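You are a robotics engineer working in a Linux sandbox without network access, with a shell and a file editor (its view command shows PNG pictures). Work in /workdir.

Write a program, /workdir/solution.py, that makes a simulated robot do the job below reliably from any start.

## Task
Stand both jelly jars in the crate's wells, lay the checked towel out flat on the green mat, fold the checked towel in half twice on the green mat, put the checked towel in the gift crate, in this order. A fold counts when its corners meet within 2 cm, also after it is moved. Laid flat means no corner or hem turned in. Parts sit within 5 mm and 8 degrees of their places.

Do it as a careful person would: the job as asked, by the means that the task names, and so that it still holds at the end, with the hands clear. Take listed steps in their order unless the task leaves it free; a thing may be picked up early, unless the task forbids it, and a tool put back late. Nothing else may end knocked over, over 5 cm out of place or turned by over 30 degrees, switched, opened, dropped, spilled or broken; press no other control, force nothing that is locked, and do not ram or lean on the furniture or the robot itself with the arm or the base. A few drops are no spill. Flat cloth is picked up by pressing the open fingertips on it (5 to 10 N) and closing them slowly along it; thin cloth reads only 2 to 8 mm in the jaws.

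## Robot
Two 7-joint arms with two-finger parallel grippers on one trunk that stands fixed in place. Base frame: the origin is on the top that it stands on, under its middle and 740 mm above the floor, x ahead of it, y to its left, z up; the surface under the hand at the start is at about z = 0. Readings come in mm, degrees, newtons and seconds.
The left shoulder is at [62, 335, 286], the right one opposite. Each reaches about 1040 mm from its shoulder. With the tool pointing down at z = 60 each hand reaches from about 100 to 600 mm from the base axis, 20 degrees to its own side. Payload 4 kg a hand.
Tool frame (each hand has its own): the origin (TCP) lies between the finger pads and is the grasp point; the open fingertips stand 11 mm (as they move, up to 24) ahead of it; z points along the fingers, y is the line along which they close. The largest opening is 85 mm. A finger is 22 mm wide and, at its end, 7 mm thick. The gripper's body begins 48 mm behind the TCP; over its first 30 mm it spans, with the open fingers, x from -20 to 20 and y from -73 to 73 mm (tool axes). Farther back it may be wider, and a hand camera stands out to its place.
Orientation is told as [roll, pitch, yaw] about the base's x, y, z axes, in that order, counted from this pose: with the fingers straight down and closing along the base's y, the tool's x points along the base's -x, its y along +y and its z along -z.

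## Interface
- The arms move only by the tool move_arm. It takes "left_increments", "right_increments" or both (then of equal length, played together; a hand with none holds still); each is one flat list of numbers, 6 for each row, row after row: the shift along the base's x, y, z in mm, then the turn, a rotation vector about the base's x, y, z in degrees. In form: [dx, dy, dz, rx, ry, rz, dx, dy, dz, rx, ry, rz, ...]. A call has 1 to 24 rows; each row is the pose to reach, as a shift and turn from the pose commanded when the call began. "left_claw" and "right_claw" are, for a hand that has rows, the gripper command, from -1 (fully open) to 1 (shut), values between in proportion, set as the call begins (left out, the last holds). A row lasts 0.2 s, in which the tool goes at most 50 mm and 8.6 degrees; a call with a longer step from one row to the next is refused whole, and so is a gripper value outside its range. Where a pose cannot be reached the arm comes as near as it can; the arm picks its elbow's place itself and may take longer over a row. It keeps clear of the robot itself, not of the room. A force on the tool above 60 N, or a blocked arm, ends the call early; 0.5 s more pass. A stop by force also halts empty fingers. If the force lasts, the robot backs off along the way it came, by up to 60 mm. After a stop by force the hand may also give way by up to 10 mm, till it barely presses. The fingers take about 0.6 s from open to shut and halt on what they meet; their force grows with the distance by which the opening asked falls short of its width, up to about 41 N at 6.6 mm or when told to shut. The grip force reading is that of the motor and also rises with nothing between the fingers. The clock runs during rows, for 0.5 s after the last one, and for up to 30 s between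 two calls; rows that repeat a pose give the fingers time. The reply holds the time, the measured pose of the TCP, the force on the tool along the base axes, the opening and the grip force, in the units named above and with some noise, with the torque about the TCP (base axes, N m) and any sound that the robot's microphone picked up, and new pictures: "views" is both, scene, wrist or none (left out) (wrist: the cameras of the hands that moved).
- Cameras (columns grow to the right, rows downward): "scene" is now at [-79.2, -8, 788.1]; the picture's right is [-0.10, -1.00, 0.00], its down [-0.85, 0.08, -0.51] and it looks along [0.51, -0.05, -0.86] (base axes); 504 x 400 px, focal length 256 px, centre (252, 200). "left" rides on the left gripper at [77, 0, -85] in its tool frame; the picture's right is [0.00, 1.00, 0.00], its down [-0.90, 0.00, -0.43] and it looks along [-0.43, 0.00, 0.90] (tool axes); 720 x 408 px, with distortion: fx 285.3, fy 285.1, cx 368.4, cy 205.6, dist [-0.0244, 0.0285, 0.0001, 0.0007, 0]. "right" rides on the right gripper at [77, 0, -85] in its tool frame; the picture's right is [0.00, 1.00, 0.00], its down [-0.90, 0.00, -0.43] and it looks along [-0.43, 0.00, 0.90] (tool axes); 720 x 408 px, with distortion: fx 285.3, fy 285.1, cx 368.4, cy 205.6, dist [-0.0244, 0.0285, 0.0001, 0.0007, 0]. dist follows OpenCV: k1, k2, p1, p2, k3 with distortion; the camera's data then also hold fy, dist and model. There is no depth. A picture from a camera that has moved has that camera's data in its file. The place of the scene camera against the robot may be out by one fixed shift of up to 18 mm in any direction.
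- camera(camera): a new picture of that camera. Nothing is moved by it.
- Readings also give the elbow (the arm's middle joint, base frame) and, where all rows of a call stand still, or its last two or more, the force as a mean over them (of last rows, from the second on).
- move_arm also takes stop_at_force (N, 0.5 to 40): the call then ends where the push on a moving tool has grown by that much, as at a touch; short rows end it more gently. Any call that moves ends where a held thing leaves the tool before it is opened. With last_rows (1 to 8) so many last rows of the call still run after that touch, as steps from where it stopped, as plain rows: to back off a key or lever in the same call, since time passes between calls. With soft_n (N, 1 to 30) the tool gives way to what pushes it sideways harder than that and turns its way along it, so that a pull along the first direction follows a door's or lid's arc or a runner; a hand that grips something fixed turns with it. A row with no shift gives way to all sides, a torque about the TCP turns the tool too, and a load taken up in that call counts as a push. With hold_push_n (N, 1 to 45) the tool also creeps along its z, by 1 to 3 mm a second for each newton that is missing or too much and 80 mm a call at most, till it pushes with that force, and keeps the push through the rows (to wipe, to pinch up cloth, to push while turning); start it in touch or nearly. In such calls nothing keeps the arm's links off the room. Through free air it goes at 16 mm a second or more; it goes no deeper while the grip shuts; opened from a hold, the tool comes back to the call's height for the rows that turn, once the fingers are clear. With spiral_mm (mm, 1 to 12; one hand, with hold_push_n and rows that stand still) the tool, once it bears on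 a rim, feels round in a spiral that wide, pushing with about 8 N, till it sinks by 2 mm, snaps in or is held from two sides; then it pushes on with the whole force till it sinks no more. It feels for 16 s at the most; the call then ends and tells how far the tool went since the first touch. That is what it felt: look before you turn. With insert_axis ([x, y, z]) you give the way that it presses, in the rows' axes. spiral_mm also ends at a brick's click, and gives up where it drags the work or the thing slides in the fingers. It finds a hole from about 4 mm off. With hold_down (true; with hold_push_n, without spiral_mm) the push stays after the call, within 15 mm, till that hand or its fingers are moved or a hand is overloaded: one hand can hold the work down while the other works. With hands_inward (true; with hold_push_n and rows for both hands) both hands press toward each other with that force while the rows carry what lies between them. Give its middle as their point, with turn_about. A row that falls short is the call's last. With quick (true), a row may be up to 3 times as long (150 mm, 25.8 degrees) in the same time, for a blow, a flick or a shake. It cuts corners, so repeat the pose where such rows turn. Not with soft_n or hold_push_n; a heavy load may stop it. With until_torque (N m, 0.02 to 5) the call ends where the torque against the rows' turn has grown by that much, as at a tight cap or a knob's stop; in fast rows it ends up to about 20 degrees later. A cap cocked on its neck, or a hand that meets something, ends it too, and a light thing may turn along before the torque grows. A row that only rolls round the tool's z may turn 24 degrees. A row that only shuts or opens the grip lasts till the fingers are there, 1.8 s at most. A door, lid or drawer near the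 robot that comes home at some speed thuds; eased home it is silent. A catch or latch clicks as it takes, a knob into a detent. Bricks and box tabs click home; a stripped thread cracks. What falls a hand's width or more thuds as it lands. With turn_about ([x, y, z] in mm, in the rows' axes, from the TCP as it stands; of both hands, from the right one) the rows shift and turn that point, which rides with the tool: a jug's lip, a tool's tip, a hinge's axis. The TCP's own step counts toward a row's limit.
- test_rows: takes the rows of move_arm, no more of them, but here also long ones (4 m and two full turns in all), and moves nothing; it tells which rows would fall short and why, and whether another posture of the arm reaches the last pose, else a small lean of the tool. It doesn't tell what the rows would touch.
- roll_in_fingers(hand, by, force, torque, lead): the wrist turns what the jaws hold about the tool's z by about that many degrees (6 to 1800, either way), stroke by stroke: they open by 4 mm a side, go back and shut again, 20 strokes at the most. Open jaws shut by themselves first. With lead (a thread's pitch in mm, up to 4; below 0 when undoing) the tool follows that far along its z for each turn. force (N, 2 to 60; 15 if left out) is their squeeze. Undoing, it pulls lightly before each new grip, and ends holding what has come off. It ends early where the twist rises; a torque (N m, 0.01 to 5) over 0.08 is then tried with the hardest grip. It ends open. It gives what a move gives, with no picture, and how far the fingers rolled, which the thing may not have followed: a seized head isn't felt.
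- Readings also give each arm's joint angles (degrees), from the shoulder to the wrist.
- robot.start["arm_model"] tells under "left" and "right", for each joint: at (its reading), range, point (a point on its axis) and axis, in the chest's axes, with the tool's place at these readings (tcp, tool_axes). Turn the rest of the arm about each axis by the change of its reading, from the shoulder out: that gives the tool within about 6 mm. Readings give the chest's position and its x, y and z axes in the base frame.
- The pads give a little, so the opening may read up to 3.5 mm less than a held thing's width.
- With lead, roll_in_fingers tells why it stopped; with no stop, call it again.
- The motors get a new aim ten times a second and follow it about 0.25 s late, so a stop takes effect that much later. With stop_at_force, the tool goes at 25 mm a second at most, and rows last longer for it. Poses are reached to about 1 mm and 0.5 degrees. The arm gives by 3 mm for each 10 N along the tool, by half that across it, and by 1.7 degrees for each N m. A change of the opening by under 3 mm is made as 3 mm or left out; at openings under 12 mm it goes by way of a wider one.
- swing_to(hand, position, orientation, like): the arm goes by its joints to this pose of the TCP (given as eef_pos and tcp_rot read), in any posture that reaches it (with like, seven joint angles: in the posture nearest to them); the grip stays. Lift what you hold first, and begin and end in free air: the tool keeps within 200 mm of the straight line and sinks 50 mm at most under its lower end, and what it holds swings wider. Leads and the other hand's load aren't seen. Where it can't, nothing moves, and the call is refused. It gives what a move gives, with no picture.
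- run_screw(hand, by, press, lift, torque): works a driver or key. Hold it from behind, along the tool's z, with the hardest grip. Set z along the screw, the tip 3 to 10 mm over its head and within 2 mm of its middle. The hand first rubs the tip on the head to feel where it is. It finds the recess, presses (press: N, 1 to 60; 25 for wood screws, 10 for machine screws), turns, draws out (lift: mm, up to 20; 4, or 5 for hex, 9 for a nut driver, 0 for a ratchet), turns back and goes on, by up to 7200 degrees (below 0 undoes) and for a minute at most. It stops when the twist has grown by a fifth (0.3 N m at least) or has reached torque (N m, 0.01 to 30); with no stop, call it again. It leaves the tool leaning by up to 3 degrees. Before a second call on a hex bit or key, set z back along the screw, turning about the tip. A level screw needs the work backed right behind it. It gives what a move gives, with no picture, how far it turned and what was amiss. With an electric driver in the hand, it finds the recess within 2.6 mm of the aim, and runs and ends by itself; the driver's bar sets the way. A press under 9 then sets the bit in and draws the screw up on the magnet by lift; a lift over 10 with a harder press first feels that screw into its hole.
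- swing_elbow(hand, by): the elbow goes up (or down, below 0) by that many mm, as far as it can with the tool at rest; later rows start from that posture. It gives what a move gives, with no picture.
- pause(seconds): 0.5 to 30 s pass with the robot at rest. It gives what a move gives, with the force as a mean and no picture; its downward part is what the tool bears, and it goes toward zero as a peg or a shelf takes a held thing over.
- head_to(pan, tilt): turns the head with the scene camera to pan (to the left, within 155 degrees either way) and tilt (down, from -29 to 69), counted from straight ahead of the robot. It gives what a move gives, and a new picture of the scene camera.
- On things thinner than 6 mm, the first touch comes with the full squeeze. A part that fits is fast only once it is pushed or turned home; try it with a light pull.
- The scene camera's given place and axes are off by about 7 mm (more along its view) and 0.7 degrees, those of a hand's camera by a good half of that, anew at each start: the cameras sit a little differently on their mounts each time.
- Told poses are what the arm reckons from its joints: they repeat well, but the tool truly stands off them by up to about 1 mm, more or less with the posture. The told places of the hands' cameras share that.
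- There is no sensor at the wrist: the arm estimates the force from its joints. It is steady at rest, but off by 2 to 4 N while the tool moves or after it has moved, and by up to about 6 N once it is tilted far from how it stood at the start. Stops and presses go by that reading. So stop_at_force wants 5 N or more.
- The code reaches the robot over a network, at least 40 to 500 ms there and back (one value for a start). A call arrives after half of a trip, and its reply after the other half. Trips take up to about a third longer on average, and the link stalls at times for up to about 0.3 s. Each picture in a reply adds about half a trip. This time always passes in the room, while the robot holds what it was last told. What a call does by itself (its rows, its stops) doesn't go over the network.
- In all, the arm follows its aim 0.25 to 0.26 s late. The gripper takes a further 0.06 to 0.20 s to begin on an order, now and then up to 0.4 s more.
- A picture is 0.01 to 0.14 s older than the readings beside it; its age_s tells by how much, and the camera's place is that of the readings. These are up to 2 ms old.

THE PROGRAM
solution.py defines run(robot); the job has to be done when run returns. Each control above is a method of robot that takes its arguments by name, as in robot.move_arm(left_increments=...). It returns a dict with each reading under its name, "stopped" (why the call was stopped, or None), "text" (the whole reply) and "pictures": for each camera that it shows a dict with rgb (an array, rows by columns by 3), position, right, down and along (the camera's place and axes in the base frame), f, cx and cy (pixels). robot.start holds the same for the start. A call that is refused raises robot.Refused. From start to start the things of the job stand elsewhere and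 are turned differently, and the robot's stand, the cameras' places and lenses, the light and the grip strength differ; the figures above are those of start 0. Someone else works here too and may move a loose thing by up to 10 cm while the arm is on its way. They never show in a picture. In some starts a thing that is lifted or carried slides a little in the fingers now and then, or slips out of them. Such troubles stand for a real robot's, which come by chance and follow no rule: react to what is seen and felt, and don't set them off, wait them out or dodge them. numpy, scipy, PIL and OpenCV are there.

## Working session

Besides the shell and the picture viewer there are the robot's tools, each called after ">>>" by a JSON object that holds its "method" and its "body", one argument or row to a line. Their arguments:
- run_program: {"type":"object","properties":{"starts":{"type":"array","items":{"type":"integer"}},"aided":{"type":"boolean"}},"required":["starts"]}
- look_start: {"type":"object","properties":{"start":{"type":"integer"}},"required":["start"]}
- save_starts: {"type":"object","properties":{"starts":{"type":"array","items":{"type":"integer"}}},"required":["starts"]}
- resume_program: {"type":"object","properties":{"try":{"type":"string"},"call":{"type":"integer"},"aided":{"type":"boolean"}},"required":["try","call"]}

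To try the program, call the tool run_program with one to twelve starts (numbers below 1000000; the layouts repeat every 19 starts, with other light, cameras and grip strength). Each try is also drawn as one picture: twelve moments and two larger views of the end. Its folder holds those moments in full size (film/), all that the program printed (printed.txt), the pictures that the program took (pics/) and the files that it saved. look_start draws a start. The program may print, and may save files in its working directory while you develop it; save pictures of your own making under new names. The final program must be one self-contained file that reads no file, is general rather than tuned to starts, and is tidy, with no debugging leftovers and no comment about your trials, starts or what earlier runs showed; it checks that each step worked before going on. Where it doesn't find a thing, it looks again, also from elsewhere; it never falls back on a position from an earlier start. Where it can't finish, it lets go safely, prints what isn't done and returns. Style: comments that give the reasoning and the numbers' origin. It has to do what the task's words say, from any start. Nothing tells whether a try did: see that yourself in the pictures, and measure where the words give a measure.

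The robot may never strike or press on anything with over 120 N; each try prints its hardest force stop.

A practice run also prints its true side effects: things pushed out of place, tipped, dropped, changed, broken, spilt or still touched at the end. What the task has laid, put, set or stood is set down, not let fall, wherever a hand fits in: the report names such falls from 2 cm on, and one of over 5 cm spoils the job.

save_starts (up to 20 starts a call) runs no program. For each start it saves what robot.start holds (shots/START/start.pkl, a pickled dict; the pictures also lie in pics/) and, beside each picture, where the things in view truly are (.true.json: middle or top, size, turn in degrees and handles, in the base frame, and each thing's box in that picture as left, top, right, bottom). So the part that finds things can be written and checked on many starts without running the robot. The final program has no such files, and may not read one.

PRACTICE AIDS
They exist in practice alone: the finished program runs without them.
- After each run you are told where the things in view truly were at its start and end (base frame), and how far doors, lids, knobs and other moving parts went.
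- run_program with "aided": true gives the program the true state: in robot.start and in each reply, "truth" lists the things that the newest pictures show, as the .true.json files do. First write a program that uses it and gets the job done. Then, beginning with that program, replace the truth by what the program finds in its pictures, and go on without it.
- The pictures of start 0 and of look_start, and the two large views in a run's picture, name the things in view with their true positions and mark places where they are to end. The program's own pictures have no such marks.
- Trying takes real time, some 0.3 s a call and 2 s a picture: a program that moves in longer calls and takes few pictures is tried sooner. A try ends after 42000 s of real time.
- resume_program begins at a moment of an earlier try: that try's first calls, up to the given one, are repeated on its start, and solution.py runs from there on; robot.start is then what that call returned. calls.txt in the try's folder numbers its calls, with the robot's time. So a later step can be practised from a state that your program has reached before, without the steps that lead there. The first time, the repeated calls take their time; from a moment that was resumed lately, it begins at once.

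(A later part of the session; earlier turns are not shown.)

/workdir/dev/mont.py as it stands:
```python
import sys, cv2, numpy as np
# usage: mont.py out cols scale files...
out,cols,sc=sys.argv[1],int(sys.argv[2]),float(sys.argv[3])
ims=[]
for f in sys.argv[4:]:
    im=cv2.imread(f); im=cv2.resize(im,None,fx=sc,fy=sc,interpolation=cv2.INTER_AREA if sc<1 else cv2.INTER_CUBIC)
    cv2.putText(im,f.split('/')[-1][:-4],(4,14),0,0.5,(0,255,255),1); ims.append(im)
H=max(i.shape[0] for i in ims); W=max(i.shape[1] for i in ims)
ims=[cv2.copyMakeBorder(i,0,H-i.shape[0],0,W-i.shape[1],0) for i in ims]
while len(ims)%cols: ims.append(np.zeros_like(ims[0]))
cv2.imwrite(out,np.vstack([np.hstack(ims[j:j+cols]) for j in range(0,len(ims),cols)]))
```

```bash
cd /workdir; cat src/20_towel.py
```

```text
# ---------------------------------------------------------------- the towel

class Towel:
    """The towel's outline in one view, and which stretches of it are hems."""

    STEP = 2.0  # spacing of the outline's points

    def __init__(self, view, centre, z, keep_out=()):
        plan = self.plan = Plan(view, np.subtract(centre, (400, 420)), np.add(centre, (400, 420)),
                                z, 1.25)
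        self.dye = blur(log_ratio(plan.rgb, 0, 2), 0.8)
        self.mask = self.segment(keep_out)
        self.area = self.mask.sum() * plan.step ** 2
        if self.area > 0:
            self.trace()

    def segment(self, keep_out):
        """The dark checks show as dots of dye that nothing else on the table has.
        All three shades are equally bright in the red channel, so the region is
        grown from the dots up to the strongest edge in that channel."""
        plan, px = self.plan, 1 / self.plan.step
        free = plan.seen.copy()
        for pose, size in keep_out:
            free &= ~plan.inside(pose, size)
        yellow = blur(log_ratio(plan.rgb, 1, 2), 2 * px)
        dots = cv2.morphologyEx(yellow, cv2.MORPH_TOPHAT, disc(15 * px)) > 0.25
        dots &= free & (log_ratio(plan.rgb, 0, 1) > 0.2) & (plan.rgb[..., 0] > 60)
        dots = cv2.morphologyEx(dots.astype(np.uint8), cv2.MORPH_OPEN, disc(2 * px))
        groups, count = ndimage.label(ndimage.distance_transform_edt(1 - dots) < 24 * px)
        if dots.sum() < 600 * px * px:
            return np.zeros_like(free)
        sizes = [ndimage.label(dots * (groups == k + 1))[1] for k in range(count)]
        dots = dots * (groups == np.argmax(sizes) + 1)
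        away = ndimage.distance_transform_edt(1 - dots) * plan.step
        red = blur(plan.rgb[..., 0], 1)
        bright = red / (blur(red * dots, 20 * px) / (blur(dots, 20 * px) + 1e-6) + 1)
        # Overexposed orange turns yellow-green, but the mat is far darker.
        green = (blur(share(plan.rgb, MAT.mix), 1) > MAT.contrast) & (bright < 0.75)
        grey = (away > 35) & (away < 80) & free & ~green
        cast = np.percentile(self.dye[grey], 30) if grey.sum() > 500 else 0.0
        warm = (self.dye > cast + 0.3) & (bright > 0.7) & (away < 28) & ~green & free
        cool = (self.dye < cast + 0.08) & (bright < 0.9)
        seeds = np.zeros(free.shape, np.int32)
        seeds[cv2.erode((green | cool | (bright < 0.4)).astype(np.uint8), disc(1)) > 0] = 1
        seeds[away > 34] = 1
        seeds[cv2.erode(warm.astype(np.uint8), disc(2)) > 0] = 2
        # What is out of sight seeds neither side, and its black border lets nothing through.
        relief = np.repeat((red * free).astype(np.uint8)[..., None], 3, -1)
        grown = (cv2.watershed(relief, seeds * free) == 2) & free
        grown = cv2.morphologyEx(grown.astype(np.uint8), cv2.MORPH_CLOSE, disc(3))
        parts, count = ndimage.label(cv2.morphologyEx(grown, cv2.MORPH_OPEN, disc(2)))
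        if count == 0:
            return np.zeros_like(free)
        return ndimage.binary_fill_holes(parts == np.bincount(parts.ravel())[1:].argmax() + 1)

    def trace(self):
        plan = self.plan
        contour = max(cv2.findContours(self.mask.astype(np.uint8), cv2.RETR_EXTERNAL,
                                       cv2.CHAIN_APPROX_NONE)[0], key=len)
        if cv2.contourArea(contour, True) < 0:
            contour = contour[::-1]
        line = ndimage.gaussian_filter1d(plan.low + contour[:, 0] * plan.step, 1.5, 0, mode="wrap")
        along = np.r_[0, np.cumsum(dist(line, np.roll(line, -1, 0)))]
        even = np.arange(0, along[-1], self.STEP)
        line = np.stack([np.interp(even, along[:-1], c, period=along[-1]) for c in line.T], -1)
        self.tangent = unit(np.roll(line, -6, 0) - np.roll(line, 6, 0))
        inward = left_of(self.tangent)
        # The mask ends one pixel short of the edge.
        self.line = line - plan.step * inward
        self.cut = plan.read(plan.seen, self.line - 5 * inward) < 0.5

        # Beside a hem the stripes run parallel to the outline, and a dyed stripe
        # begins right at the hem or half a period in. Folds cut the checks anywhere.
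        depth = np.arange(3, 3 + PERIOD, 1.5)
        strip = np.minimum(plan.read(self.dye, self.line[:, None] + depth[:, None] * inward[:, None]), 1.6)
        strip -= strip.mean(1, keepdims=True)
        span = int(PERIOD / self.STEP)
        wave = ndimage.uniform_filter1d(strip @ np.exp(-2j * np.pi * depth / PERIOD), span, mode="wrap")
        power = ndimage.uniform_filter1d((strip ** 2).sum(1), span, mode="wrap")
        wave *= np.exp(2j * np.pi * HEM_PHASE / PERIOD) / np.sqrt(power * len(depth) / 2 + 1e-6)
        self.wave = wave
        self.hem = np.where(self.cut, 0, wave.real - 0.5 * np.sign(wave.real) * np.minimum(
            np.abs(wave.imag), 2 * np.abs(wave.real)))

    def stretch(self, index, start, end):
        """Indices of the outline from `start` to `end` mm past a point (before it if negative)."""
        steps = np.arange(abs(start), abs(end), self.STEP) / self.STEP
        return (index + np.sign(end) * steps).astype(int) % len(self.line)

    def tips(self):
        """The places where the outline turns outward sharply."""
        line = self.line
        back, on = unit(np.roll(line, 12, 0) - line), unit(np.roll(line, -12, 0) - line)
        turn = np.degrees(np.arctan2((left_of(-back) * on).sum(1), (-back * on).sum(1)))
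        peaks = (turn > 35) & (turn == ndimage.maximum_filter1d(turn, 35, mode="wrap"))
        found = [self.tip_at(i) for i in np.flatnonzero(peaks) if not self.cut[i]]
        found.sort(key=lambda tip: -tip.quality)
        return [tip for i, tip in enumerate(found)
                if all(dist(tip.point, better.point) > 30 for better in found[:i])]

    def tip_at(self, index):
        """A tip is a corner of the towel where two hems meet at a right angle. The
        hems are also tried further out, past a curled or turned-in end."""
        point = self.line[index]
        near = self.plan.xy[self.mask]
        tip = Tip(point, unit(near[dist(near, point) < 55].mean(0) - point))
        for start, end, worth in ((10, 64, 1.0), (35, 95, 0.8), (60, 120, 0.6)):
            sides = [self.stretch(index, sign * start, sign * end) for sign in (1, -1)]
            lines = [fit_line(self.line[side]) for side in sides]
            hems = np.array([direction for _, direction in lines])
            hemlike = min(abs(self.hem[side[7:]].mean()) for side in sides)
            if hemlike < 0.55 or left_of(hems[0]) @ hems[1] < np.cos(np.radians(20)):
                continue
            corner = crossing(*lines)
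            gap = dist(self.line, corner).min()
            quality = worth * np.clip((40 - gap) / 34, 0, 1)
            if quality > tip.quality:
                tip = Tip(corner, unit(hems.sum(0)), hems, quality, gap)
        return tip

    def hem_ends(self):
        """Points 16 mm short of where a hem leaves the outline; gaps of 20 mm are bridged."""
        found = []
        for sign in (1, -1):
            hem = ndimage.maximum_filter1d(sign * self.hem > 0.55, 11, mode="wrap")
            hem = ndimage.minimum_filter1d(hem, 11 + 16, mode="wrap")
            found += [Tip(self.line[i], left_of(self.tangent[i]))
                      for i in np.flatnonzero(hem != np.roll(hem, 1))]
        return found

    def hem_between(self, a, b):
        """How much of the straight way from a to b has a hem beside it."""
        along = unit(b - a)
        local = (self.line - a) @ np.array([along, left_of(along)]).T
        beside = (local[:, 0] > 0) & (local[:, 0] < dist(a, b)) & (np.abs(local[:, 1]) < 35)
        beside &= np.abs(self.tangent @ along) > 0.9
        return abs(self.hem[beside & (np.abs(self.hem) > 0.55)].sum()) * self.STEP

    def beside(self, a, b, band):
        """Which points of the outline run along the straight way from a to b."""
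        local = local_to(np.r_[a, bearing(b - a)], self.line)
        return (np.abs(local[:, 1]) < band) & (self.tangent @ unit(b - a) > 0.8)

    def quad(self):
        """The corners of an outline with four sides, in the order near right, far right,
        far left, near left. A side may be bowed, so in the end only its parts near a corner count."""
        corners = cv2.boxPoints(cv2.minAreaRect(self.line.astype(np.float32))).astype(float)
        middle = corners.mean(0)
        corners = np.array(sorted(corners, key=lambda c: bearing(c - middle)))
        for band, reach in ((25, np.inf), (25, 130), (8, 110)):
            fitted = []
            for k, corner in enumerate(corners):
                lines = []
                for a, b in ((corners[k - 1], corner), (corner, corners[k - 3])):
                    side = self.beside(a, b, band) & (dist(self.line, corner) < reach)
                    lines.append(fit_line(self.line[side]) if side.sum() > 10 else (a, unit(b - a)))
                fitted.append(crossing(*lines))
            corners = np.array(fitted)
        return corners

    def hemmed(self):
        """The least share that any of the four sides has of one and the same hem; a side
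        that is turned in cuts the checks elsewhere. The corners blur the last 30 mm."""
        corners, shares = self.quad(), []
        for a, b in zip(corners, np.roll(corners, -1, 0)):
            local = local_to(np.r_[a, bearing(b - a)], self.line)
            hem = self.hem[(np.abs(local - (dist(a, b) / 2, 0)) < (dist(a, b) / 2 - 30, 40)).all(1)]
            shares.append(max((hem > 0.3).sum(), (hem < -0.3).sum()) / max(len(hem), 1))
        return min(shares)

    def halfway(self, a, b, inset):
        """The point `inset` inside the side from corner a to corner b that halves the cloth.
        The checks are centred on the towel, so it is on the nearest edge of a stripe,
        even where a ruffled end makes the outline's middle a few mm out."""
        along = unit(b - a)
        point = (a + b) / 2 + 25 * left_of(along)
        run, band = np.arange(-PERIOD, PERIOD, 1.0), np.arange(-9, 9, 2.0)
        strip = self.plan.read(self.dye, point + run[:, None, None] * along + band[:, None] * left_of(along))
        strip = np.minimum(strip, 1.6).mean(1)
        dyed = np.angle((strip - strip.mean()) @ np.exp(2j * np.pi * run / PERIOD)) * PERIOD / (2 * np.pi)
        return self.inside_edge(point + (dyed % (PERIOD / 2) - PERIOD / 4) * along, left_of(along), inset)

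    def inside_edge(self, point, inward, inset):
        """The point, moved along `inward` to lie `inset` inside the outline a finger's width around."""
        local = local_to(np.r_[point, bearing(inward)], self.line)
        edge = (np.abs(local[:, 1]) < 14) & (np.abs(local[:, 0]) < 60)
        if not edge.any():
            raise Setback("the towel's edge is not straight")
        return point + (np.percentile(local[edge, 0], 25) + inset) * inward

    def corner_frame(self, number):
        """A corner of the quad, and the ways from it along the long and the short side."""
        corners = self.quad()
        sides = corners[[number - 1, number - 3]] - corners[number]
        return corners[number], unit(sides[np.argsort(-dist(sides, 0))])

    def stripes(self, corner, ways):
        """The two sets of stripes near a corner: the direction across each, and how
        far from the corner the middle of a dyed stripe lies, give or take whole periods."""
        offsets = self.plan.xy - corner
        weight = np.maximum(1 - (dist(offsets, 56 * ways.sum(0)) / 48) ** 2, 0)
        near = weight > 0
        dye = np.minimum(self.dye[near], 1.6)
        dye = weight[near] * (dye - np.average(dye, weights=weight[near]))
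        normals, depths = [], []
        for way in ways:
            trials = heading(bearing(way) + np.arange(-12, 12.1, 0.5)).T
            waves = dye @ np.exp(2j * np.pi / PERIOD * offsets[near] @ trials.T)
            best = np.abs(waves).argmax()
            normals.append(trials[best])
            depths.append(np.angle(waves[best]) * PERIOD / (2 * np.pi))
        return np.array(normals), np.array(depths)

    def first_stripes(self, number):
        """Which of the two possible depths the first dyed stripes have at a corner of the flat towel."""
        _, depths = self.stripes(*self.corner_frame(number))
        return STRIPE_DEPTHS + PERIOD / 2 * np.round((depths - STRIPE_DEPTHS) / (PERIOD / 2))

    def top_corner(self, number, first_stripes, short=0):
        """Where the top layer's own corner lies. Against the layers below its edge hardly
        shows, but its checks tell, up to whole periods. So it is sought from 8 mm outside
        the outline to 28 mm inside, or further in if it is expected to fall `short` lengthwise."""
        corner, ways = self.corner_frame(number)
        corner = corner + max(short - 10, 0) * ways[0]
        normals, depths = self.stripes(corner, ways)
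        return corner + np.linalg.solve(normals, (depths - first_stripes + 8) % PERIOD - 8)


class TowelInBay(Towel):
    """The towel in the crate, whose wood can have the very colour of the half-dyed checks."""

    def segment(self, bay):
        """The white and the dark checks form a chessboard that reaches every edge, so its hull
        is the outline. They are the palest and the darkest quarter of the cloth in the bay's middle."""
        plan = self.plan
        middle = plan.inside(bay, (3 * PERIOD, 3 * PERIOD))
        white, half, dark = np.percentile(self.dye[middle], (12, 50, 88))
        red = blur(plan.rgb[..., 0], 1)
        if dark - half < 0.6:
            return np.zeros_like(middle)
        checks = np.zeros_like(middle)
        for shade, least in ((self.dye < 0.4 * white + 0.6 * half, 0.8), (self.dye > 0.3 * half + 0.7 * dark, 0.94)):
            checks |= shade & (red > least * np.median(red[shade & middle]))
        checks &= plan.seen & plan.inside(bay, BAY_SIZE + 8)
        checks = cv2.morphologyEx(checks.astype(np.uint8), cv2.MORPH_OPEN, disc(1))
        parts, count = ndimage.label(cv2.dilate(checks, disc(4)))
        if count == 0:
            return np.zeros_like(middle)
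        checks *= parts == np.bincount(parts.ravel())[1:].argmax() + 1
        return cv2.fillConvexPoly(np.zeros_like(checks), cv2.convexHull(cv2.findNonZero(checks)), 1) > 0


class Tip:
    """A point of the outline; `quality` runs from 0 for a mere fold to 1 for a
    corner of the towel that lies flat, and `gap` is how much of a corner is missing."""

    def __init__(self, point, inward, hems=(), quality=0.0, gap=0.0):
        self.point, self.inward, self.hems, self.quality, self.gap = point, inward, hems, quality, gap

    def hem_towards(self, other):
        """The hem that runs from this corner to another point, if one does."""
        along = unit(other.point - self.point)
        return next((hem for hem in self.hems if hem @ along > np.cos(np.radians(20))), None)


def fit_line(points):
    """A point on the line through the points and its direction, from first to last."""
    fit = cv2.fitLine(points.astype(np.float32), cv2.DIST_L1, 0, 0.01, 0.01).ravel().astype(float)
    return fit[2:], fit[:2] * (1 if fit[:2] @ (points[-1] - points[0]) >= 0 else -1)


def crossing(first, second):
    (a, u), (b, v) = first, second
    return a + u * ((b - a) @ left_of(v)) / (u @ left_of(v) + 1e-9)


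def ranked_pairs(towel):
    """Pairs of places to hold the towel up by, the most promising first.

    Held by two corners of a hem it hangs flat. Held by one corner and a point
    on one of its hems, that corner's other hem hangs straight and offers two
    corners next time. Held by any two far points, it trails a corner. A hem
    that is not in sight all the way may have a flap on it, which stays draped over it."""
    pairs = []
    for a, b in itertools.combinations(towel.tips() + towel.hem_ends(), 2):
        span = dist(a.point, b.point)
        if span < 190:
            continue
        ends = [p.quality * (p.hem_towards(q) is not None) for p, q in ((a, b), (b, a))]
        if span > TOWEL_LONG + 25:
            ends = [0, 0]
        long = span > TOWEL_SHORT + 35
        uncovered = min(towel.hem_between(a.point, b.point) / (0.85 * span - 25), 1) ** 2
        worth = max(ends) * (800 if long else 400) + min(ends) * (400 if span > TOWEL_SHORT - 35 else 100)
        score = span * (0.8 + 0.6 * uncovered) + worth * (0.3 + 0.7 * uncovered)
        pairs.append((score, a, b))
    return sorted(pairs, key=lambda pair: -pair[0])
```

```bash
cd /workdir; for k in 274 276 277 284 273; do echo == $k; grep -E "^(TOWEL|NOTE (top|apart|lag|nipped|scooped|overhang|quad)|PRINT)" runs/096_start$k/log.txt | awk '/NOTE overhang/{f=1} f' | cut -c1-235 | head -48; done
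```

```text
== 274
NOTE overhang 25.000970211860416 22.90517988602545 rim [ 373.1 -619. ] end [ 372.4 -205.9]
NOTE scooped 2.7
TOWEL 227 area 0.24 open 0.26 top 21.0 own [[448, -207, 8], [447, -220, 18], [442, -206, 3], [447, -212, 4]] d03 6 d12 21 d01 16 d23 8 dmax 21
NOTE quad [[303.0, -425.0], [453.0, -423.0], [450.0, -207.0], [299.0, -207.0]] sides [149.3 216.5 151.3 218. ] lacking [3.1 3.7 4.5 5.9] area 0.961
NOTE top [ 449.4 -218.1] outer [ 449.9 -206.7] short 0 off [-2.4 10.7]
TOWEL 234 area 0.24 open 0.26 top 19.0 own [[451, -208, 4], [444, -211, 15], [442, -206, 3], [447, -212, 4]] d03 6 d12 13 d01 13 d23 8 dmax 13
NOTE quad [[302.0, -425.0], [452.0, -422.0], [447.0, -208.0], [299.0, -204.0]] sides [150.4 214.3 147.8 220.3] lacking [2.7 4.2 1.9 6.4] area 0.96
NOTE top [ 444.5 -209.1] outer [ 446.6 -208.2] short 5.699182033394309 off [2.5 1.7]
NOTE apart 5.033961108063771
NOTE nipped 4.3
NOTE lag 19.104556033755358 length 218.71020689209237
TOWEL 250 area 0.19 open 0.25 top 23.0 own [[439, -445, 5], [440, -469, 11], [440, -447, 3], [445, -449, 4]] d03 7 d12 23 d01 25 d23 5 dmax 25
NOTE quad [[297.0, -619.0], [446.0, -619.0], [442.0, -448.0], [297.0, -448.0]] sides [148.5 171.3 144.4 171.2] lacking [2.5 3.2 2.8 2.6] area 0.873
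NOTE top [ 439.9 -467.4] outer [ 441.6 -448.1] short 27.104556033755358 off [-0.2 17.4]
TOWEL 257 area 0.19 open 0.25 top 21.0 own [[439, -445, 5], [441, -468, 11], [440, -447, 3], [445, -449, 4]] d03 7 d12 22 d01 24 d23 5 dmax 24
NOTE quad [[297.0, -619.0], [445.0, -619.0], [441.0, -448.0], [296.0, -448.0]] sides [148.2 171.5 145.7 171.3] lacking [2.4 2.9 2.8 3.5] area 0.875
NOTE top [ 440.6 -466.2] outer [ 441.3 -447.8] short 9.671937072456092 off [-0.9 16.2]
TOWEL 264 area 0.19 open 0.25 top 15.0 own [[438, -442, 5], [439, -460, 11], [440, -447, 3], [445, -449, 4]] d03 10 d12 15 d01 19 d23 5 dmax 19
NOTE quad [[299.0, -619.0], [447.0, -619.0], [441.0, -443.0], [292.0, -449.0]] sides [148.8 176.5 149.  170.8] lacking [2.3 3.2 5.4 5.6] area 0.89
NOTE top [ 439.2 -458.1] outer [ 441.1 -443. ] short 9.197945149973812 off [0.5 8. ]
TOWEL 271 area 0.20 open 0.25 top 14.0 own [[439, -440, 5], [439, -454, 12], [441, -446, 3], [445, -448, 4]] d03 10 d12 12 d01 16 d23 5 dmax 16
NOTE quad [[299.0, -619.0], [448.0, -619.0], [441.0, -441.0], [293.0, -449.0]] sides [149.4 178.2 148.6 170.6] lacking [2.1 3.  5.6 5.3] area 0.897
NOTE top [ 439.2 -452.7] outer [ 441.1 -441.3] short 7.523551795627069 off [0.5 2.6]
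NOTE apart 11.573471763653934
NOTE scooped 8.2
TOWEL 291 area 0.22 open 0.26 top 46.0 own [[174, 144, 10], [196, 147, 14], [174, 154, 6], [185, 161, 7]] d03 20 d12 24 d01 23 d23 13 dmax 24
NOTE quad [[181.0, 1.0], [365.0, 21.0], [382.0, 153.0], [173.0, 163.0]] sides [185.  133.2 209.6 161.3] lacking [11.2  6.8 10.7 12.7] area 0.905
PRINT Beginning the towel again: the square is out of shape
TOWEL 309 area 0.43 open 0.44 top 52.0 own [[453, -259, 8], [601, -197, 3], [342, -198, 3], [298, -394, 18]] d03 206 d12 259 d01 161 d23 201 dmax 362
NOTE quad [[278.0, -421.0], [646.0, -295.0], [685.0, -198.0], [332.0, -194.0]] sides [389.2 104.4 353.  232.9] lacking [32.4  1.5  9.5 11.4] area 0.434
TOWEL 327 area 0.76 open 0.77 top 19.0 own [[576, -263, 3], [302, -178, 3], [306, -489, 3], [569, -514, 18]] d03 252 d12 311 d01 287 d23 265 dmax 429
NOTE quad [[306.0, -495.0], [579.0, -520.0], [605.0, -178.0], [322.0, -122.0]] sides [274.  343.3 287.5 373.3] lacking [7.3 0.9 1.4 8.4] area 0.764
TOWEL 343 area 0.76 open 0.76 top 25.0 own [[554, -226, 10], [296, -214, 6], [320, -504, 5], [596, -476, 2]] d03 254 d12 291 d01 258 d23 277 dmax 398
NOTE quad [[321.0, -505.0], [594.0, -485.0], [576.0, -145.0], [291.0, -142.0]] sides [273.2 340.8 284.4 363.9] lacking [3.  8.7 2.9 3.6] area 0.759
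== 276
NOTE overhang 23.59960645196761 23.11252678510209 rim [ 374.4 -619. ] end [ 369.6 -206.2]
NOTE scooped 2.7
TOWEL 220 area 0.24 open 0.26 top 28.0 own [[444, -207, 16], [444, -219, 22], [443, -203, 3], [445, -208, 4]] d03 12 d12 25 d01 13 d23 5 dmax 25
NOTE quad [[302.0, -423.0], [451.0, -422.0], [443.0, -202.0], [297.0, -209.0]] sides [149.5 220.1 146.6 214.5] lacking [2.3 2.8 3.2 3. ] area 0.96
NOTE top [ 446.7 -217. ] outer [ 443.2 -201.6] short 0 off [-3.9 11.3]
TOWEL 227 area 0.25 open 0.26 top 19.0 own [[445, -200, 8], [445, -207, 19], [443, -203, 3], [445, -208, 4]] d03 9 d12 17 d01 13 d23 5 dmax 17
NOTE quad [[301.0, -422.0], [451.0, -422.0], [444.0, -199.0], [298.0, -205.0]] sides [149.9 222.8 146.8 216.9] lacking [2.5 4.  2.8 3.4] area 0.968
NOTE top [ 442.8 -205.1] outer [ 444.4 -199.1] short 7.739839469044542 off [-0.  -0.5]
NOTE apart 9.768282204843088
NOTE nipped 8.0
NOTE lag 8.68134366390963 length 220.05911677412513
TOWEL 242 area 0.20 open 0.24 top 17.0 own [[438, -438, 10], [439, -457, 17], [440, -438, 3], [443, -443, 4]] d03 9 d12 24 d01 20 d23 6 dmax 24
NOTE quad [[300.0, -619.0], [445.0, -619.0], [439.0, -439.0], [291.0, -444.0]] sides [145.7 180.4 148.2 175.8] lacking [3.  2.4 2.8 6.2] area 0.909
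NOTE top [ 436.9 -453.4] outer [ 438.7 -439. ] short 16.68134366390963 off [-0.2 12.3]
TOWEL 249 area 0.20 open 0.24 top 19.0 own [[438, -438, 10], [438, -447, 19], [440, -438, 3], [443, -443, 4]] d03 9 d12 18 d01 13 d23 6 dmax 18
NOTE quad [[300.0, -619.0], [445.0, -619.0], [439.0, -438.0], [290.0, -444.0]] sides [144.8 180.9 148.7 175.8] lacking [2.5 2.2 3.2 6.4] area 0.907
NOTE top [ 435.5 -444.9] outer [ 438.9 -438.4] short 7.1615051741531035 off [1.2 3.9]
NOTE apart 7.3396147131823675
NOTE scooped 9.2
TOWEL 269 area 0.23 open 0.26 top 35.0 own [[172, 145, 13], [177, 143, 20], [176, 161, 6], [182, 163, 7]] d03 21 d12 23 d01 9 d23 6 dmax 24
NOTE quad [[180.0, 4.0], [375.0, 20.0], [388.0, 162.0], [173.0, 162.0]] sides [195.5 142.6 214.7 158.1] lacking [11.7  3.7  8.6 12.7] area 0.965
NOTE top [175.5 142.2] outer [173.3 161.9] short 0 off [-0.2 17.7]
TOWEL 274 area 0.24 open 0.26 top 34.0 own [[175, 159, 13], [180, 163, 17], [179, 173, 6], [185, 175, 7]] d03 20 d12 15 d01 8 d23 6 dmax 20
NOTE quad [[175.0, 17.0], [373.0, 17.0], [390.0, 161.0], [175.0, 174.0]] sides [198.1 144.8 215.4 157.2] lacking [ 7.1  3.   8.6 11.9] area 0.977
NOTE top [178.4 162.3] outer [175.3 174.1] short 1.13310862792965 off [-3.  -2.3]
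NOTE apart 14.184487320199985
== 277
NOTE overhang 23.67988240427931 24.45428105912839 rim [ 322.8 -569.1] end [ 323.9 -157.6]
NOTE scooped 2.9
TOWEL 182 area 0.25 open 0.26 top 19.0 own [[395, -159, 3], [399, -158, 5], [400, -159, 6], [396, -161, 8]] d03 5 d12 2 d01 5 d23 5 dmax 6
NOTE quad [[253.0, -375.0], [403.0, -377.0], [398.0, -159.0], [250.0, -155.0]] sides [149.8 218.6 147.6 220.2] lacking [2.7 3.5 2.7 6.2] area 0.969
NOTE top [ 397.9 -161.1] outer [ 397.5 -158.6] short 9.176123946816688 off [-0.7  3.1]
NOTE apart 4.971755559677925
NOTE nipped 6.4
NOTE lag 6.264119316836472 length 219.46438842737751
TOWEL 197 area 0.20 open 0.26 top 23.0 own [[396, -388, 3], [399, -387, 5], [398, -388, 6], [392, -406, 8]] d03 19 d12 2 d01 4 d23 19 dmax 20
NOTE quad [[254.0, -570.0], [400.0, -570.0], [398.0, -389.0], [250.0, -387.0]] sides [145.6 180.6 147.5 182.7] lacking [2.4 2.7 1.6 3.6] area 0.927
NOTE top [ 392.2 -405.8] outer [ 397.7 -389.3] short 14.26411931683647 off [ 3.5 14.4]
TOWEL 204 area 0.20 open 0.26 top 13.0 own [[396, -388, 3], [400, -387, 5], [398, -389, 6], [397, -393, 8]] d03 7 d12 3 d01 5 d23 5 dmax 7
NOTE quad [[253.0, -570.0], [400.0, -570.0], [398.0, -388.0], [250.0, -387.0]] sides [147.3 182.3 148.1 182.5] lacking [3.2 2.9 1.9 3.7] area 0.933
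NOTE top [ 396.3 -392.6] outer [ 397.7 -387.6] short 8.170460118248863 off [-0.6  1.3]
NOTE apart 5.1798150477950315
NOTE scooped 12.5
TOWEL 224 area 0.23 open 0.26 top 41.0 own [[127, 195, 6], [118, 189, 7], [118, 184, 8], [135, 193, 9]] d03 9 d12 5 d01 11 d23 19 dmax 19
NOTE quad [[140.0, 44.0], [348.0, 76.0], [332.0, 208.0], [117.0, 196.0]] sides [210.4 132.5 215.1 154.4] lacking [ 3.8 31.8  2.3 15.1] area 0.938
PRINT Beginning the towel again: the square is out of shape
TOWEL 242 area 0.39 open 0.39 top 51.0 own [[383, -128, 8], [297, -243, 3], [492, -270, 2], [566, -174, 21]] d03 189 d12 197 d01 144 d23 123 dmax 278
NOTE quad [[295.0, -242.0], [477.0, -383.0], [679.0, -165.0], [410.0, -85.0]] sides [229.8 297.2 280.6 194.8] lacking [ 2.7  4.2 19.4 48.9] area 0.392
PRINT Trying the towel again: the towel slipped from the fingers
TOWEL 261 area 0.28 open 0.29 top 49.0 own [[389, -209, 17], [447, -173, 8], [556, -219, 1], [455, -232, 1]] d03 72 d12 119 d01 69 d23 102 dmax 168
NOTE quad [[475.0, -359.0], [692.0, -229.0], [693.0, -133.0], [379.0, -194.0]] sides [253.8  95.6 319.5 190.5] lacking [ 1.5  2.2 32.4 12.7] area 0.285
TOWEL 280 area 0.56 open 0.57 top 27.0 own [[629, -92, 2], [495, -266, 1], [460, -425, 1], [291, -317, 3]] d03 406 d12 163 d01 220 d23 201 dmax 406
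NOTE quad [[423.0, -488.0], [766.0, -390.0], [636.0, -80.0], [288.0, -316.0]] sides [356.5 335.7 420.1 218.7] lacking [  2.6 168.2  14.9   5.1] area 0.559
PRINT Trying the towel again: the towel slipped from the fingers
TOWEL 300 area 0.34 open 0.34 top 41.0 own [[625, -189, 24], [416, -194, 5], [387, -167, 3], [269, -244, 25]] d03 360 d12 40 d01 210 d23 143 dmax 360
NOTE quad [[270.0, -315.0], [687.0, -210.0], [601.0, -124.0], [233.0, -133.0]] sides [430.4 122.2 367.8 185.3] lacking [ 5.6 19.2 62.  56.7] area 0.336
TOWEL 316 area 0.61 open 0.63 top 19.0 own [[606, -462, 1], [625, -246, 1], [351, -41, 7], [628, -42, 1]] d03 421 d12 342 d01 217 d23 277 dmax 492
NOTE quad [[346.0, -462.0], [603.0, -462.0], [624.0, -33.0], [351.0, -40.0]] sides [256.6 429.7 272.4 422.3] lacking [185.5   2.2   7.4   2. ] area 0.61
TOWEL 334 area 0.83 open 0.84 top 30.0 own [[660, -29, 1], [647, -314, 9], [281, -306, 3], [283, -39, 3]] d03 377 d12 366 d01 285 d23 267 dmax 469
NOTE quad [[281.0, -308.0], [649.0, -313.0], [662.0, -28.0], [261.0, -24.0]] sides [367.7 285.3 401.  284.5] lacking [1.2 2.1 3.  6.9] area 0.834
TOWEL 350 area 0.86 open 0.87 top 28.0 own [[595, -469, 1], [307, -454, 6], [378, -65, 7], [591, -35, 1]] d03 434 d12 395 d01 288 d23 215 dmax 506
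NOTE quad [[304.0, -463.0], [594.0, -468.0], [593.0, -33.0], [402.0, -51.0]] sides [290.8 434.9 191.3 423.1] lacking [8.8 1.9 2.9 1.9] area 0.861
== 284
NOTE overhang 22.5803283770826 21.31561678309896 rim [ 372.7 -518.6] end [ 372.5 -103.9]
NOTE scooped 3.3
TOWEL 314 area 0.25 open 0.26 top 21.0 own [[447, -106, 5], [447, -114, 10], [437, -103, 3], [445, -110, 3]] d03 5 d12 16 d01 9 d23 11 dmax 16
NOTE quad [[301.0, -323.0], [450.0, -323.0], [449.0, -104.0], [299.0, -107.0]] sides [149.5 218.3 149.7 215.6] lacking [2.3 2.8 7.2 5.2] area 0.97
NOTE top [ 452.1 -117.4] outer [ 448.9 -104.4] short 0 off [-6.7 12.5]
TOWEL 321 area 0.25 open 0.26 top 18.0 own [[444, -100, 4], [443, -104, 12], [437, -103, 3], [444, -107, 3]] d03 7 d12 11 d01 9 d23 8 dmax 11
NOTE quad [[301.0, -321.0], [451.0, -321.0], [444.0, -98.0], [295.0, -102.0]] sides [150.5 223.4 148.6 219.1] lacking [2.2 4.8 5.5 5.1] area 0.98
NOTE top [ 443.5 -104.7] outer [443.9 -98.1] short 6.54796817615326 off [ 1.8 -0.2]
NOTE apart 8.865742228231783
NOTE nipped 7.8
NOTE lag 5.020773485562768 length 221.340925487411
TOWEL 336 area 0.18 open 0.23 top 15.0 own [[438, -358, 6], [435, -367, 13], [432, -357, 3], [439, -361, 3]] d03 4 d12 14 d01 12 d23 8 dmax 14
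NOTE quad [[297.0, -519.0], [441.0, -519.0], [436.0, -356.0], [291.0, -362.0]] sides [143.2 162.8 145.7 157.1] lacking [2.2 1.5 3.2 2.8] area 0.814
PRINT Beginning the towel again: the square is out of shape
TOWEL 340 area 0.19 open 0.23 top 15.0 own [[438, -358, 6], [435, -367, 13], [432, -357, 3], [439, -361, 3]] d03 4 d12 14 d01 12 d23 8 dmax 14
NOTE quad [[297.0, -519.0], [448.0, -519.0], [440.0, -350.0], [290.0, -358.0]] sides [151.3 169.2 150.  161. ] lacking [2.8 3.  4.3 1.7] area 0.188
== 273
NOTE overhang 22.68679755048939 22.734995016734388 rim [ 374.4 -568.8] end [ 372.2 -155.6]
NOTE scooped 2.8
TOWEL 257 area 0.25 open 0.26 top 23.0 own [[446, -160, 5], [443, -161, 3], [448, -161, 23], [446, -155, 9]] d03 6 d12 21 d01 4 d23 15 dmax 21
NOTE quad [[301.0, -371.0], [450.0, -374.0], [447.0, -154.0], [298.0, -148.0]] sides [148.6 220.2 149.1 222.4] lacking [ 2.2  2.1  0.9 11. ] area 0.992
NOTE top [ 448.3 -158.5] outer [ 446.9 -154.1] short 10.891303452972807 off [-2.8  3.3]
NOTE apart 5.210698627798003
NOTE nipped 5.6
NOTE lag 7.501272823196765 length 221.4857439574649
TOWEL 272 area 0.21 open 0.27 top 17.0 own [[438, -388, 5], [434, -388, 3], [442, -390, 16], [444, -384, 5]] d03 7 d12 15 d01 4 d23 13 dmax 15
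NOTE quad [[300.0, -569.0], [449.0, -570.0], [441.0, -384.0], [289.0, -384.0]] sides [149.2 186.4 152.  185.2] lacking [ 1.8  2.5  1.8 11.4] area 0.974
NOTE top [ 441.6 -389.5] outer [ 441.1 -384.1] short 15.501272823196764 off [-2.4  3.3]
NOTE apart 5.35648352618489
NOTE scooped 6.5
TOWEL 292 area 0.23 open 0.27 top 20.0 own [[168, 202, 9], [171, 202, 7], [173, 206, 19], [165, 206, 10]] d03 5 d12 13 d01 4 d23 12 dmax 13
NOTE quad [[168.0, 63.0], [384.0, 67.0], [379.0, 206.0], [168.0, 203.0]] sides [216.5 138.6 210.6 139.9] lacking [12.8  2.7  9.5  3.7] area 0.964
NOTE top [170.6 205.9] outer [168.  203.2] short 0 off [-0.6 -4.6]
NOTE apart 4.666187214098776
```

```bash
cd /workdir; ls runs/096_start274 | grep -E "p2[5-9]"; ls runs/096_start277 | grep -E "p2[0-2]"; ls runs/096_start284 | grep -E "p3[2-4]"; grep -E "^(2[0-2][0-9]) " runs/096_start277/log.txt | cut -c1-200
```

```text
p253_stroke_right.json
p253_stroke_right.png
p256_try_move_left.json
p256_try_move_left.png
p256_try_move_right.json
p256_try_move_right.png
p260_stroke_right.json
p260_stroke_right.png
p263_try_move_left.json
p263_try_move_left.png
p263_try_move_right.json
p263_try_move_right.png
p267_stroke_right.json
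p267_stroke_right.png
p270_try_move_left.json
p270_try_move_left.png
p270_try_move_right.json
p270_try_move_right.png
p272_try_move_left.json
p272_try_move_left.png
p272_try_move_right.json
p272_try_move_right.png
p277_scoop_right.json
p277_scoop_right.png
p278_scoop_right.json
p278_scoop_right.png
p283_scoop_right.json
p283_scoop_right.png
p284_stow_right.json
p284_stow_right.png
p286_stow_right.json
p286_stow_right.png
p287_stow_right.json
p287_stow_right.png
p288_stow_right.json
p288_stow_right.png
p290_stow_right.json
p290_stow_right.png
p291_try_move_left.json
p291_try_move_left.png
p291_try_move_right.json
p291_try_move_right.png
p295_try_move_left.json
p295_try_move_left.png
p295_try_move_right.json
p295_try_move_right.png
p200_stroke_right.json
p200_stroke_right.png
p203_try_move_left.json
p203_try_move_left.png
p203_try_move_right.json
p203_try_move_right.png
p205_try_move_left.json
p205_try_move_left.png
p205_try_move_right.json
p205_try_move_right.png
p210_scoop_right.json
p210_scoop_right.png
p211_scoop_right.json
p211_scoop_right.png
p216_scoop_right.json
p216_scoop_right.png
p217_stow_right.json
p217_stow_right.png
p219_stow_right.json
p219_stow_right.png
p220_stow_right.json
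p220_stow_right.png
p221_stow_right.json
p221_stow_right.png
p223_stow_right.json
p223_stow_right.png
p224_try_move_left.json
p224_try_move_left.png
p224_try_move_right.json
p224_try_move_right.png
p228_try_move_left.json
p228_try_move_left.png
p228_try_move_right.json
p228_try_move_right.png
p320_try_move_left.json
p320_try_move_left.png
p320_try_move_right.json
p320_try_move_right.png
p328_nip_right.json
p328_nip_right.png
p329_draw_to_edge_right.json
p329_draw_to_edge_right.png
p330_draw_to_edge_left.json
p330_draw_to_edge_left.png
p331_draw_to_edge_right.json
p331_draw_to_edge_right.png
p332_draw_to_edge_right.json
p332_draw_to_edge_right.png
p335_try_move_left.json
p335_try_move_left.png
p335_try_move_right.json
p335_try_move_right.png
p339_try_move_left.json
p339_try_move_left.png
p339_try_move_right.json
p339_try_move_right.png
200 even_out.stroke t 489.9   r:[ 352.  -421.     8.  -179.4   -0.3    0.3] F[-0.1, -1.6, 0.5] w0.0  q[-33  34 -21  38 -21]
201 even_out.stroke t 491.2   r:[ 351.3 -420.2   60.3 -179.4    0.    -0.2] F[0.7, 0.1, -1.5] w0.0  q[-42  27 -32  28 -11]
202 test every row is in reach
203 look.try_move t 494.6 {'right_claw': -1.0, 'left_claw': -1.0}  l:[419.7 150.4 260.1  90.   -0.2   0.2] F[-0.4, 0.6, 1.0] w84.8  q[  2  16 -30   9  54] r:[ 250.5 -491.7  218.3 -179.6  -12.     0. ]
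204 park.swing t 497.9 {'hand': 'right', 'position': [420.0, -429.64776807720074, 283.0], 'orientation': [0.0, 0.0, -89.99999999999999], 'like': [-45, 25, -50, 90, 22, 75, 55]} 
205 look.try_move t 502.1 {'left_claw': -1.0, 'right_claw': -1.0}  l:[350.1 195.3 298.  180.3 -11.6   0.1] F[-1.7, -0.2, 0.7] w84.8  q[  7  -5 -20   3 -29] r:[ 419.9 -430.1  259.5  -90.     0.1    0. 
206 park.swing t 507.0 {'hand': 'left', 'position': [420.0, 150.35223192279926, 283.0], 'orientation': [0.0, 0.0, 89.99999999999999], 'like': [-10, 25, -45, 90, 18, 75, 55]} 
207 stow.stow t 509.9   l:[382.6 476.5 300.3  89.9  -0.   -0.2] F[0.0, 2.3, -0.2] w84.8  q[-52   8 -32   4 109]
208 test every row is in reach
209 stow.scoop t 515.6 {'right_claw': -0.55}  r:[ 326.5 -589.8   31.7 -180.3   -0.2  -52.1] F[-1.0, 0.9, 0.8] w66.4  q[-80  70 -35   4  50]
210 stow.scoop t 517.9   r:[ 325.7 -546.3  -13.5 -179.8    0.3  -51.7] F[-1.2, -0.6, 0.9] w66.4  q[-79  72 -34   4  50]
211 stow.scoop t 520.1   r:[ 327.5 -546.9   26.2 -180.2   -0.3  -51.9] F[-0.9, -1.1, -0.7] w66.4  q[-80  67 -35   2  49]
212 stow.scoop t 521.2 {'right_claw': -0.24}  r:[ 326.8 -552.1   22.3 -180.2   -0.3  -52. ] F[0.0, 1.5, 1.1] w53.1  q[-80  68 -35   3  49]
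213 stow.scoop t 522.2 {'right_claw': 0.07}  r:[ 326.8 -558.2   18.1 -180.2   -0.3  -51.9] F[-1.5, 1.6, 1.0] w39.2  q[-80  69 -35   3  49]
214 stow.scoop t 523.2 {'right_claw': 0.38}  r:[ 327.  -562.8   14.3 -179.8    0.5  -52.5] F[-0.5, -0.5, 1.0] w26.4  q[-79  70 -34   3  50]
215 stow.scoop t 524.3 {'right_claw': 0.69}  r:[ 327.2 -568.     9.2 -180.     0.   -51.7] F[-1.3, -0.4, 1.9] w14.4  q[-80  70 -35   5  49]
216 stow.scoop t 525.7 {'right_claw': 1.0}  r:[ 326.3 -571.5    4.1 -180.     0.   -52.2] F[-1.3, 0.6, 1.2] w12.5  q[-80  72 -35   5  50]
217 stow.stow t 530.0   r:[ 326.5 -408.6  280.5 -180.1   -0.3    0.1] F[-0.6, 1.0, -1.1] w9.1  q[-63  -3 -43  -2  20]
218 stow.stow t 535.5   r:[ 127.7   75.5  279.1 -100.    17.7    0.3] F[1.1, -1.3, 0.1] w9.1  q[ -76  -29 -117  -37   40]
219 stow.stow t 537.7   r:[ 47.9 135.3 213.3 -90.   25.   -0.1] F[-0.9, 0.1, 1.8] w9.1  q[ -75  -37 -125  -49   47]
220 stow.stow t 542.0   r:[240.5 136.6  70.7 -90.3  29.9   0.2] F[-1.1, 0.1, 1.4] w8.8  q[-106  -59 -132  -55   69]
221 stow.stow t 544.8   r:[293.5 135.4  20.7 -89.9  15.   -0.3] F[-0.3, 1.8, 0.7] w9.1  q[-101  -61 -127  -55   72]
222 stow.stow t 546.8 {'right_claw': 0.29}  r:[301.9 136.2  21.5 -89.9  15.   -0.3] F[-1.2, 0.8, 1.1] w30.1  q[-102  -61 -127  -55   72]
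223 stow.stow t 548.4   r:[301.9 136.1 140.8 -90.   14.9  -0.3] F[-1.8, 0.0, 1.0] w30.1  q[-101  -52 -124  -48   66]
224 look.try_move t 552.9 {'right_claw': -1.0, 'left_claw': -1.0}  l:[382.6 475.8 300.2  89.9  -0.   -0.3] F[0.3, 1.2, -0.2] w84.8  q[-52   8 -32   4 109] r:[286.3 136.2 186.9  -0.   19.9   0.3] F[1.2
225 let_go.try_move t 554.1   l:[382.6 475.8 300.2  89.9  -0.   -0.3] F[0.4, 1.4, -0.3] w84.8  q[-52   8 -32   4 109] r:[286.3 136.2 186.8  -0.1  19.9   0.2] F[0.9, 2.8, 0.6] w85.1  q[-110  -45 -141  
226 swing.try_move t 556.4   l:[408.1 255.3 272.3  89.9   0.1   0.2] F[-1.4, 1.2, -0.7] w84.8  q[-23  11 -42   8  69]
227 park.swing t 560.5 {'hand': 'right', 'position': [420.0, -429.64776807720074, 283.0], 'orientation': [0.0, 0.0, -89.99999999999999], 'like': [-45, 25, -50, 90, 22, 75, 55]} 
228 look.try_move t 565.3 {'right_claw': -1.0, 'left_claw': -1.0}  l:[382.6 476.4 299.8  90.3   0.1   0.2] F[0.4, 0.1, 0.1] w84.8  q[-52   8 -32   4 109] r:[285.8 135.5 187.9  -0.1  20.1  -0.1] F[-1.0
229 clear_bay.pinch t 570.2 {'right_claw': -0.13}  r:[218.  136.3  69.9 -90.1   0.1   0.2] F[0.3, -0.3, 1.5] w48.3  q[ 49  44 -36  31  -7]
```

```bash
cd /workdir; r=runs/096_start277; s=runs/096_start274; python3 dev/mont.py /tmp/m.png 3 0.8 $r/p211_scoop_right.png $r/p216_scoop_right.png $r/p217_stow_right.png $r/p220_stow_right.png $r/p221_stow_right.png $r/p224_try_move_right.png $s/p278_scoop_right.png $s/p283_scoop_right.png $s/p284_stow_right.png $s/p287_stow_right.png $s/p288_stow_right.png $s/p291_try_move_right.png; grep -A14 -E "^210 " $r/log.txt | grep -v "^[0-9]" | cut -c1-200; grep -A24 -E "^210 " $r/log.txt | cut -c1-150 | tail -14; cat dev/stows.py
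```

```text
       open 0.25 top 13.0 own [[396, -388, 3], [400, -387, 5], [398, -389, 6], [397, -393, 8]] d03 7 d12 3 d01 5 d23 5 dmax 7
       open 0.26 top 33.0 own [[396, -388, 3], [399, -387, 5], [398, -389, 6], [397, -393, 8]] d03 7 d12 2 d01 4 d23 5 dmax 7
       open 0.26 top 24.0 own [[396, -388, 3], [400, -387, 5], [398, -389, 6], [396, -395, 8]] d03 9 d12 3 d01 5 d23 7 dmax 9
NOTE scooped 12.5
       open 0.08 top 312.0 own [[375, -430, 89], [385, -406, 85], [382, -394, 86], [380, -392, 106]] d03 42 d12 12 d01 26 d23 20 dmax 42
217 stow.stow t 530.0   r:[ 326.5 -408.6  280.5 -180.1   -0.3    0.1] F[-0.6, 1.0, -1.1] w9.1  q[-63  -3 -43  -2  20]
       open 0.08 top 312.0 own [[375, -430, 89], [385, -406, 85], [382, -394, 86], [380, -392, 106]] d03 42 d12 12 d01 26 d23 20 dmax 42
218 stow.stow t 535.5   r:[ 127.7   75.5  279.1 -100.    17.7    0.3] F[1.1, -1.3, 0.1] w9.1  q[ -76  -29 -117  -37   40]
219 stow.stow t 537.7   r:[ 47.9 135.3 213.3 -90.   25.   -0.1] F[-0.9, 0.1, 1.8] w9.1  q[ -75  -37 -125  -49   47]
       open 0.09 top 241.0 own [[69, 181, 20], [48, 188, 15], [44, 184, 16], [39, 180, 37]] d03 34 d12 6 d01 23 d23 22 dmax 34
220 stow.stow t 542.0   r:[240.5 136.6  70.7 -90.3  29.9   0.2] F[-1.1, 0.1, 1.4] w8.8  q[-106  -59 -132  -55   69]
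       open 0.21 top 96.0 own [[101, 198, 6], [92, 193, 7], [91, 188, 8], [109, 195, 9]] d03 9 d12 5 d01 10 d23 19 dmax 19
221 stow.stow t 544.8   r:[293.5 135.4  20.7 -89.9  15.   -0.3] F[-0.3, 1.8, 0.7] w9.1  q[-101  -61 -127  -55   72]
       open 0.24 top 50.0 own [[116, 197, 6], [107, 192, 6], [107, 187, 8], [125, 196, 9]] d03 10 d12 5 d01 10 d23 20 dmax 20
222 stow.stow t 546.8 {'right_claw': 0.29}  r:[301.9 136.2  21.5 -89.9  15.   -0.3] F[-1.2, 0.8, 1.1] w30.1  q[-102  -61 -127  -55   72]
223 stow.stow t 548.4   r:[301.9 136.1 140.8 -90.   14.9  -0.3] F[-1.8, 0.0, 1.0] w30.1  q[-101  -52 -124  -48   66]
       open 0.26 top 41.0 own [[127, 195, 6], [118, 189, 7], [118, 184, 8], [135, 193, 9]] d03 9 d12 5 d01 11 d23 19 dmax 19
224 look.try_move t 552.9 {'right_claw': -1.0, 'left_claw': -1.0}  l:[382.6 475.8 300.2  89.9  -0.   -0.3] F[0.3, 1.2, -0.2] w84.8  q[-52   8 -32   4 
TOWEL 224 area 0.23 open 0.26 top 41.0 own [[127, 195, 6], [118, 189, 7], [118, 184, 8], [135, 193, 9]] d03 9 d12 5 d01 11 d23 19 dmax 19
import sys,re,numpy as np
# layers B0 T1 T2 B3; each row: B0's place, then the others relative to it
for run in sys.argv[1:]:
    L=open(f'/workdir/runs/{run}/log.txt').read().split('\n'); order=None; on=False; print(run)
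    for l in L:
        m=re.match(r'(\d+) (\S+) t ',l)
        if m:
            p=re.search(r' r:\[(.*?)\]',l); w=re.findall(r' w(\S+)',l); name=m[2]
            last=f"{m[1]} {name.split('.')[-1][:8]:8s} {np.array(p[1].split(),float)[:3].round().astype(int).tolist() if p else ''} w{w[-1] if w else ''}".replace(', ',',')
        if re.match('NOTE (nipped|apart)|PRINT',l) and on: print('   ',l[:100])
        o=re.search(r'top (\S+) own (.*?\]\])',l)
        if not o: continue
        c=np.array(eval(o[2]),float)
        if l.startswith('TOWEL'):
            a=float(l.split()[3])
            if a>.96: d=c[:,:2]-c[:,:2].mean(0); order=np.argsort(np.arctan2(d[:,1],d[:,0]))[::-1]
            on=order is not None and .22<a<.28 and np.linalg.norm(c[:,None]-c,axis=-1).max()<60
            if order is None and len(sys.argv)>1 and .22<a<.28 and 'start7' in run: order=np.arange(4); on=True
        if not on: continue
        c=c[order].astype(int); D=np.linalg.norm(c[:,None]-c,axis=-1)
        print(f"  {'look' if l.startswith('TOWEL') else last:38s}",str(c[0].tolist()).replace(' ',''),str((c[1:]-c[0]).tolist()).replace(' ',''),f'max{D.max():.0f} top{float(o[1]):.0f}')
```

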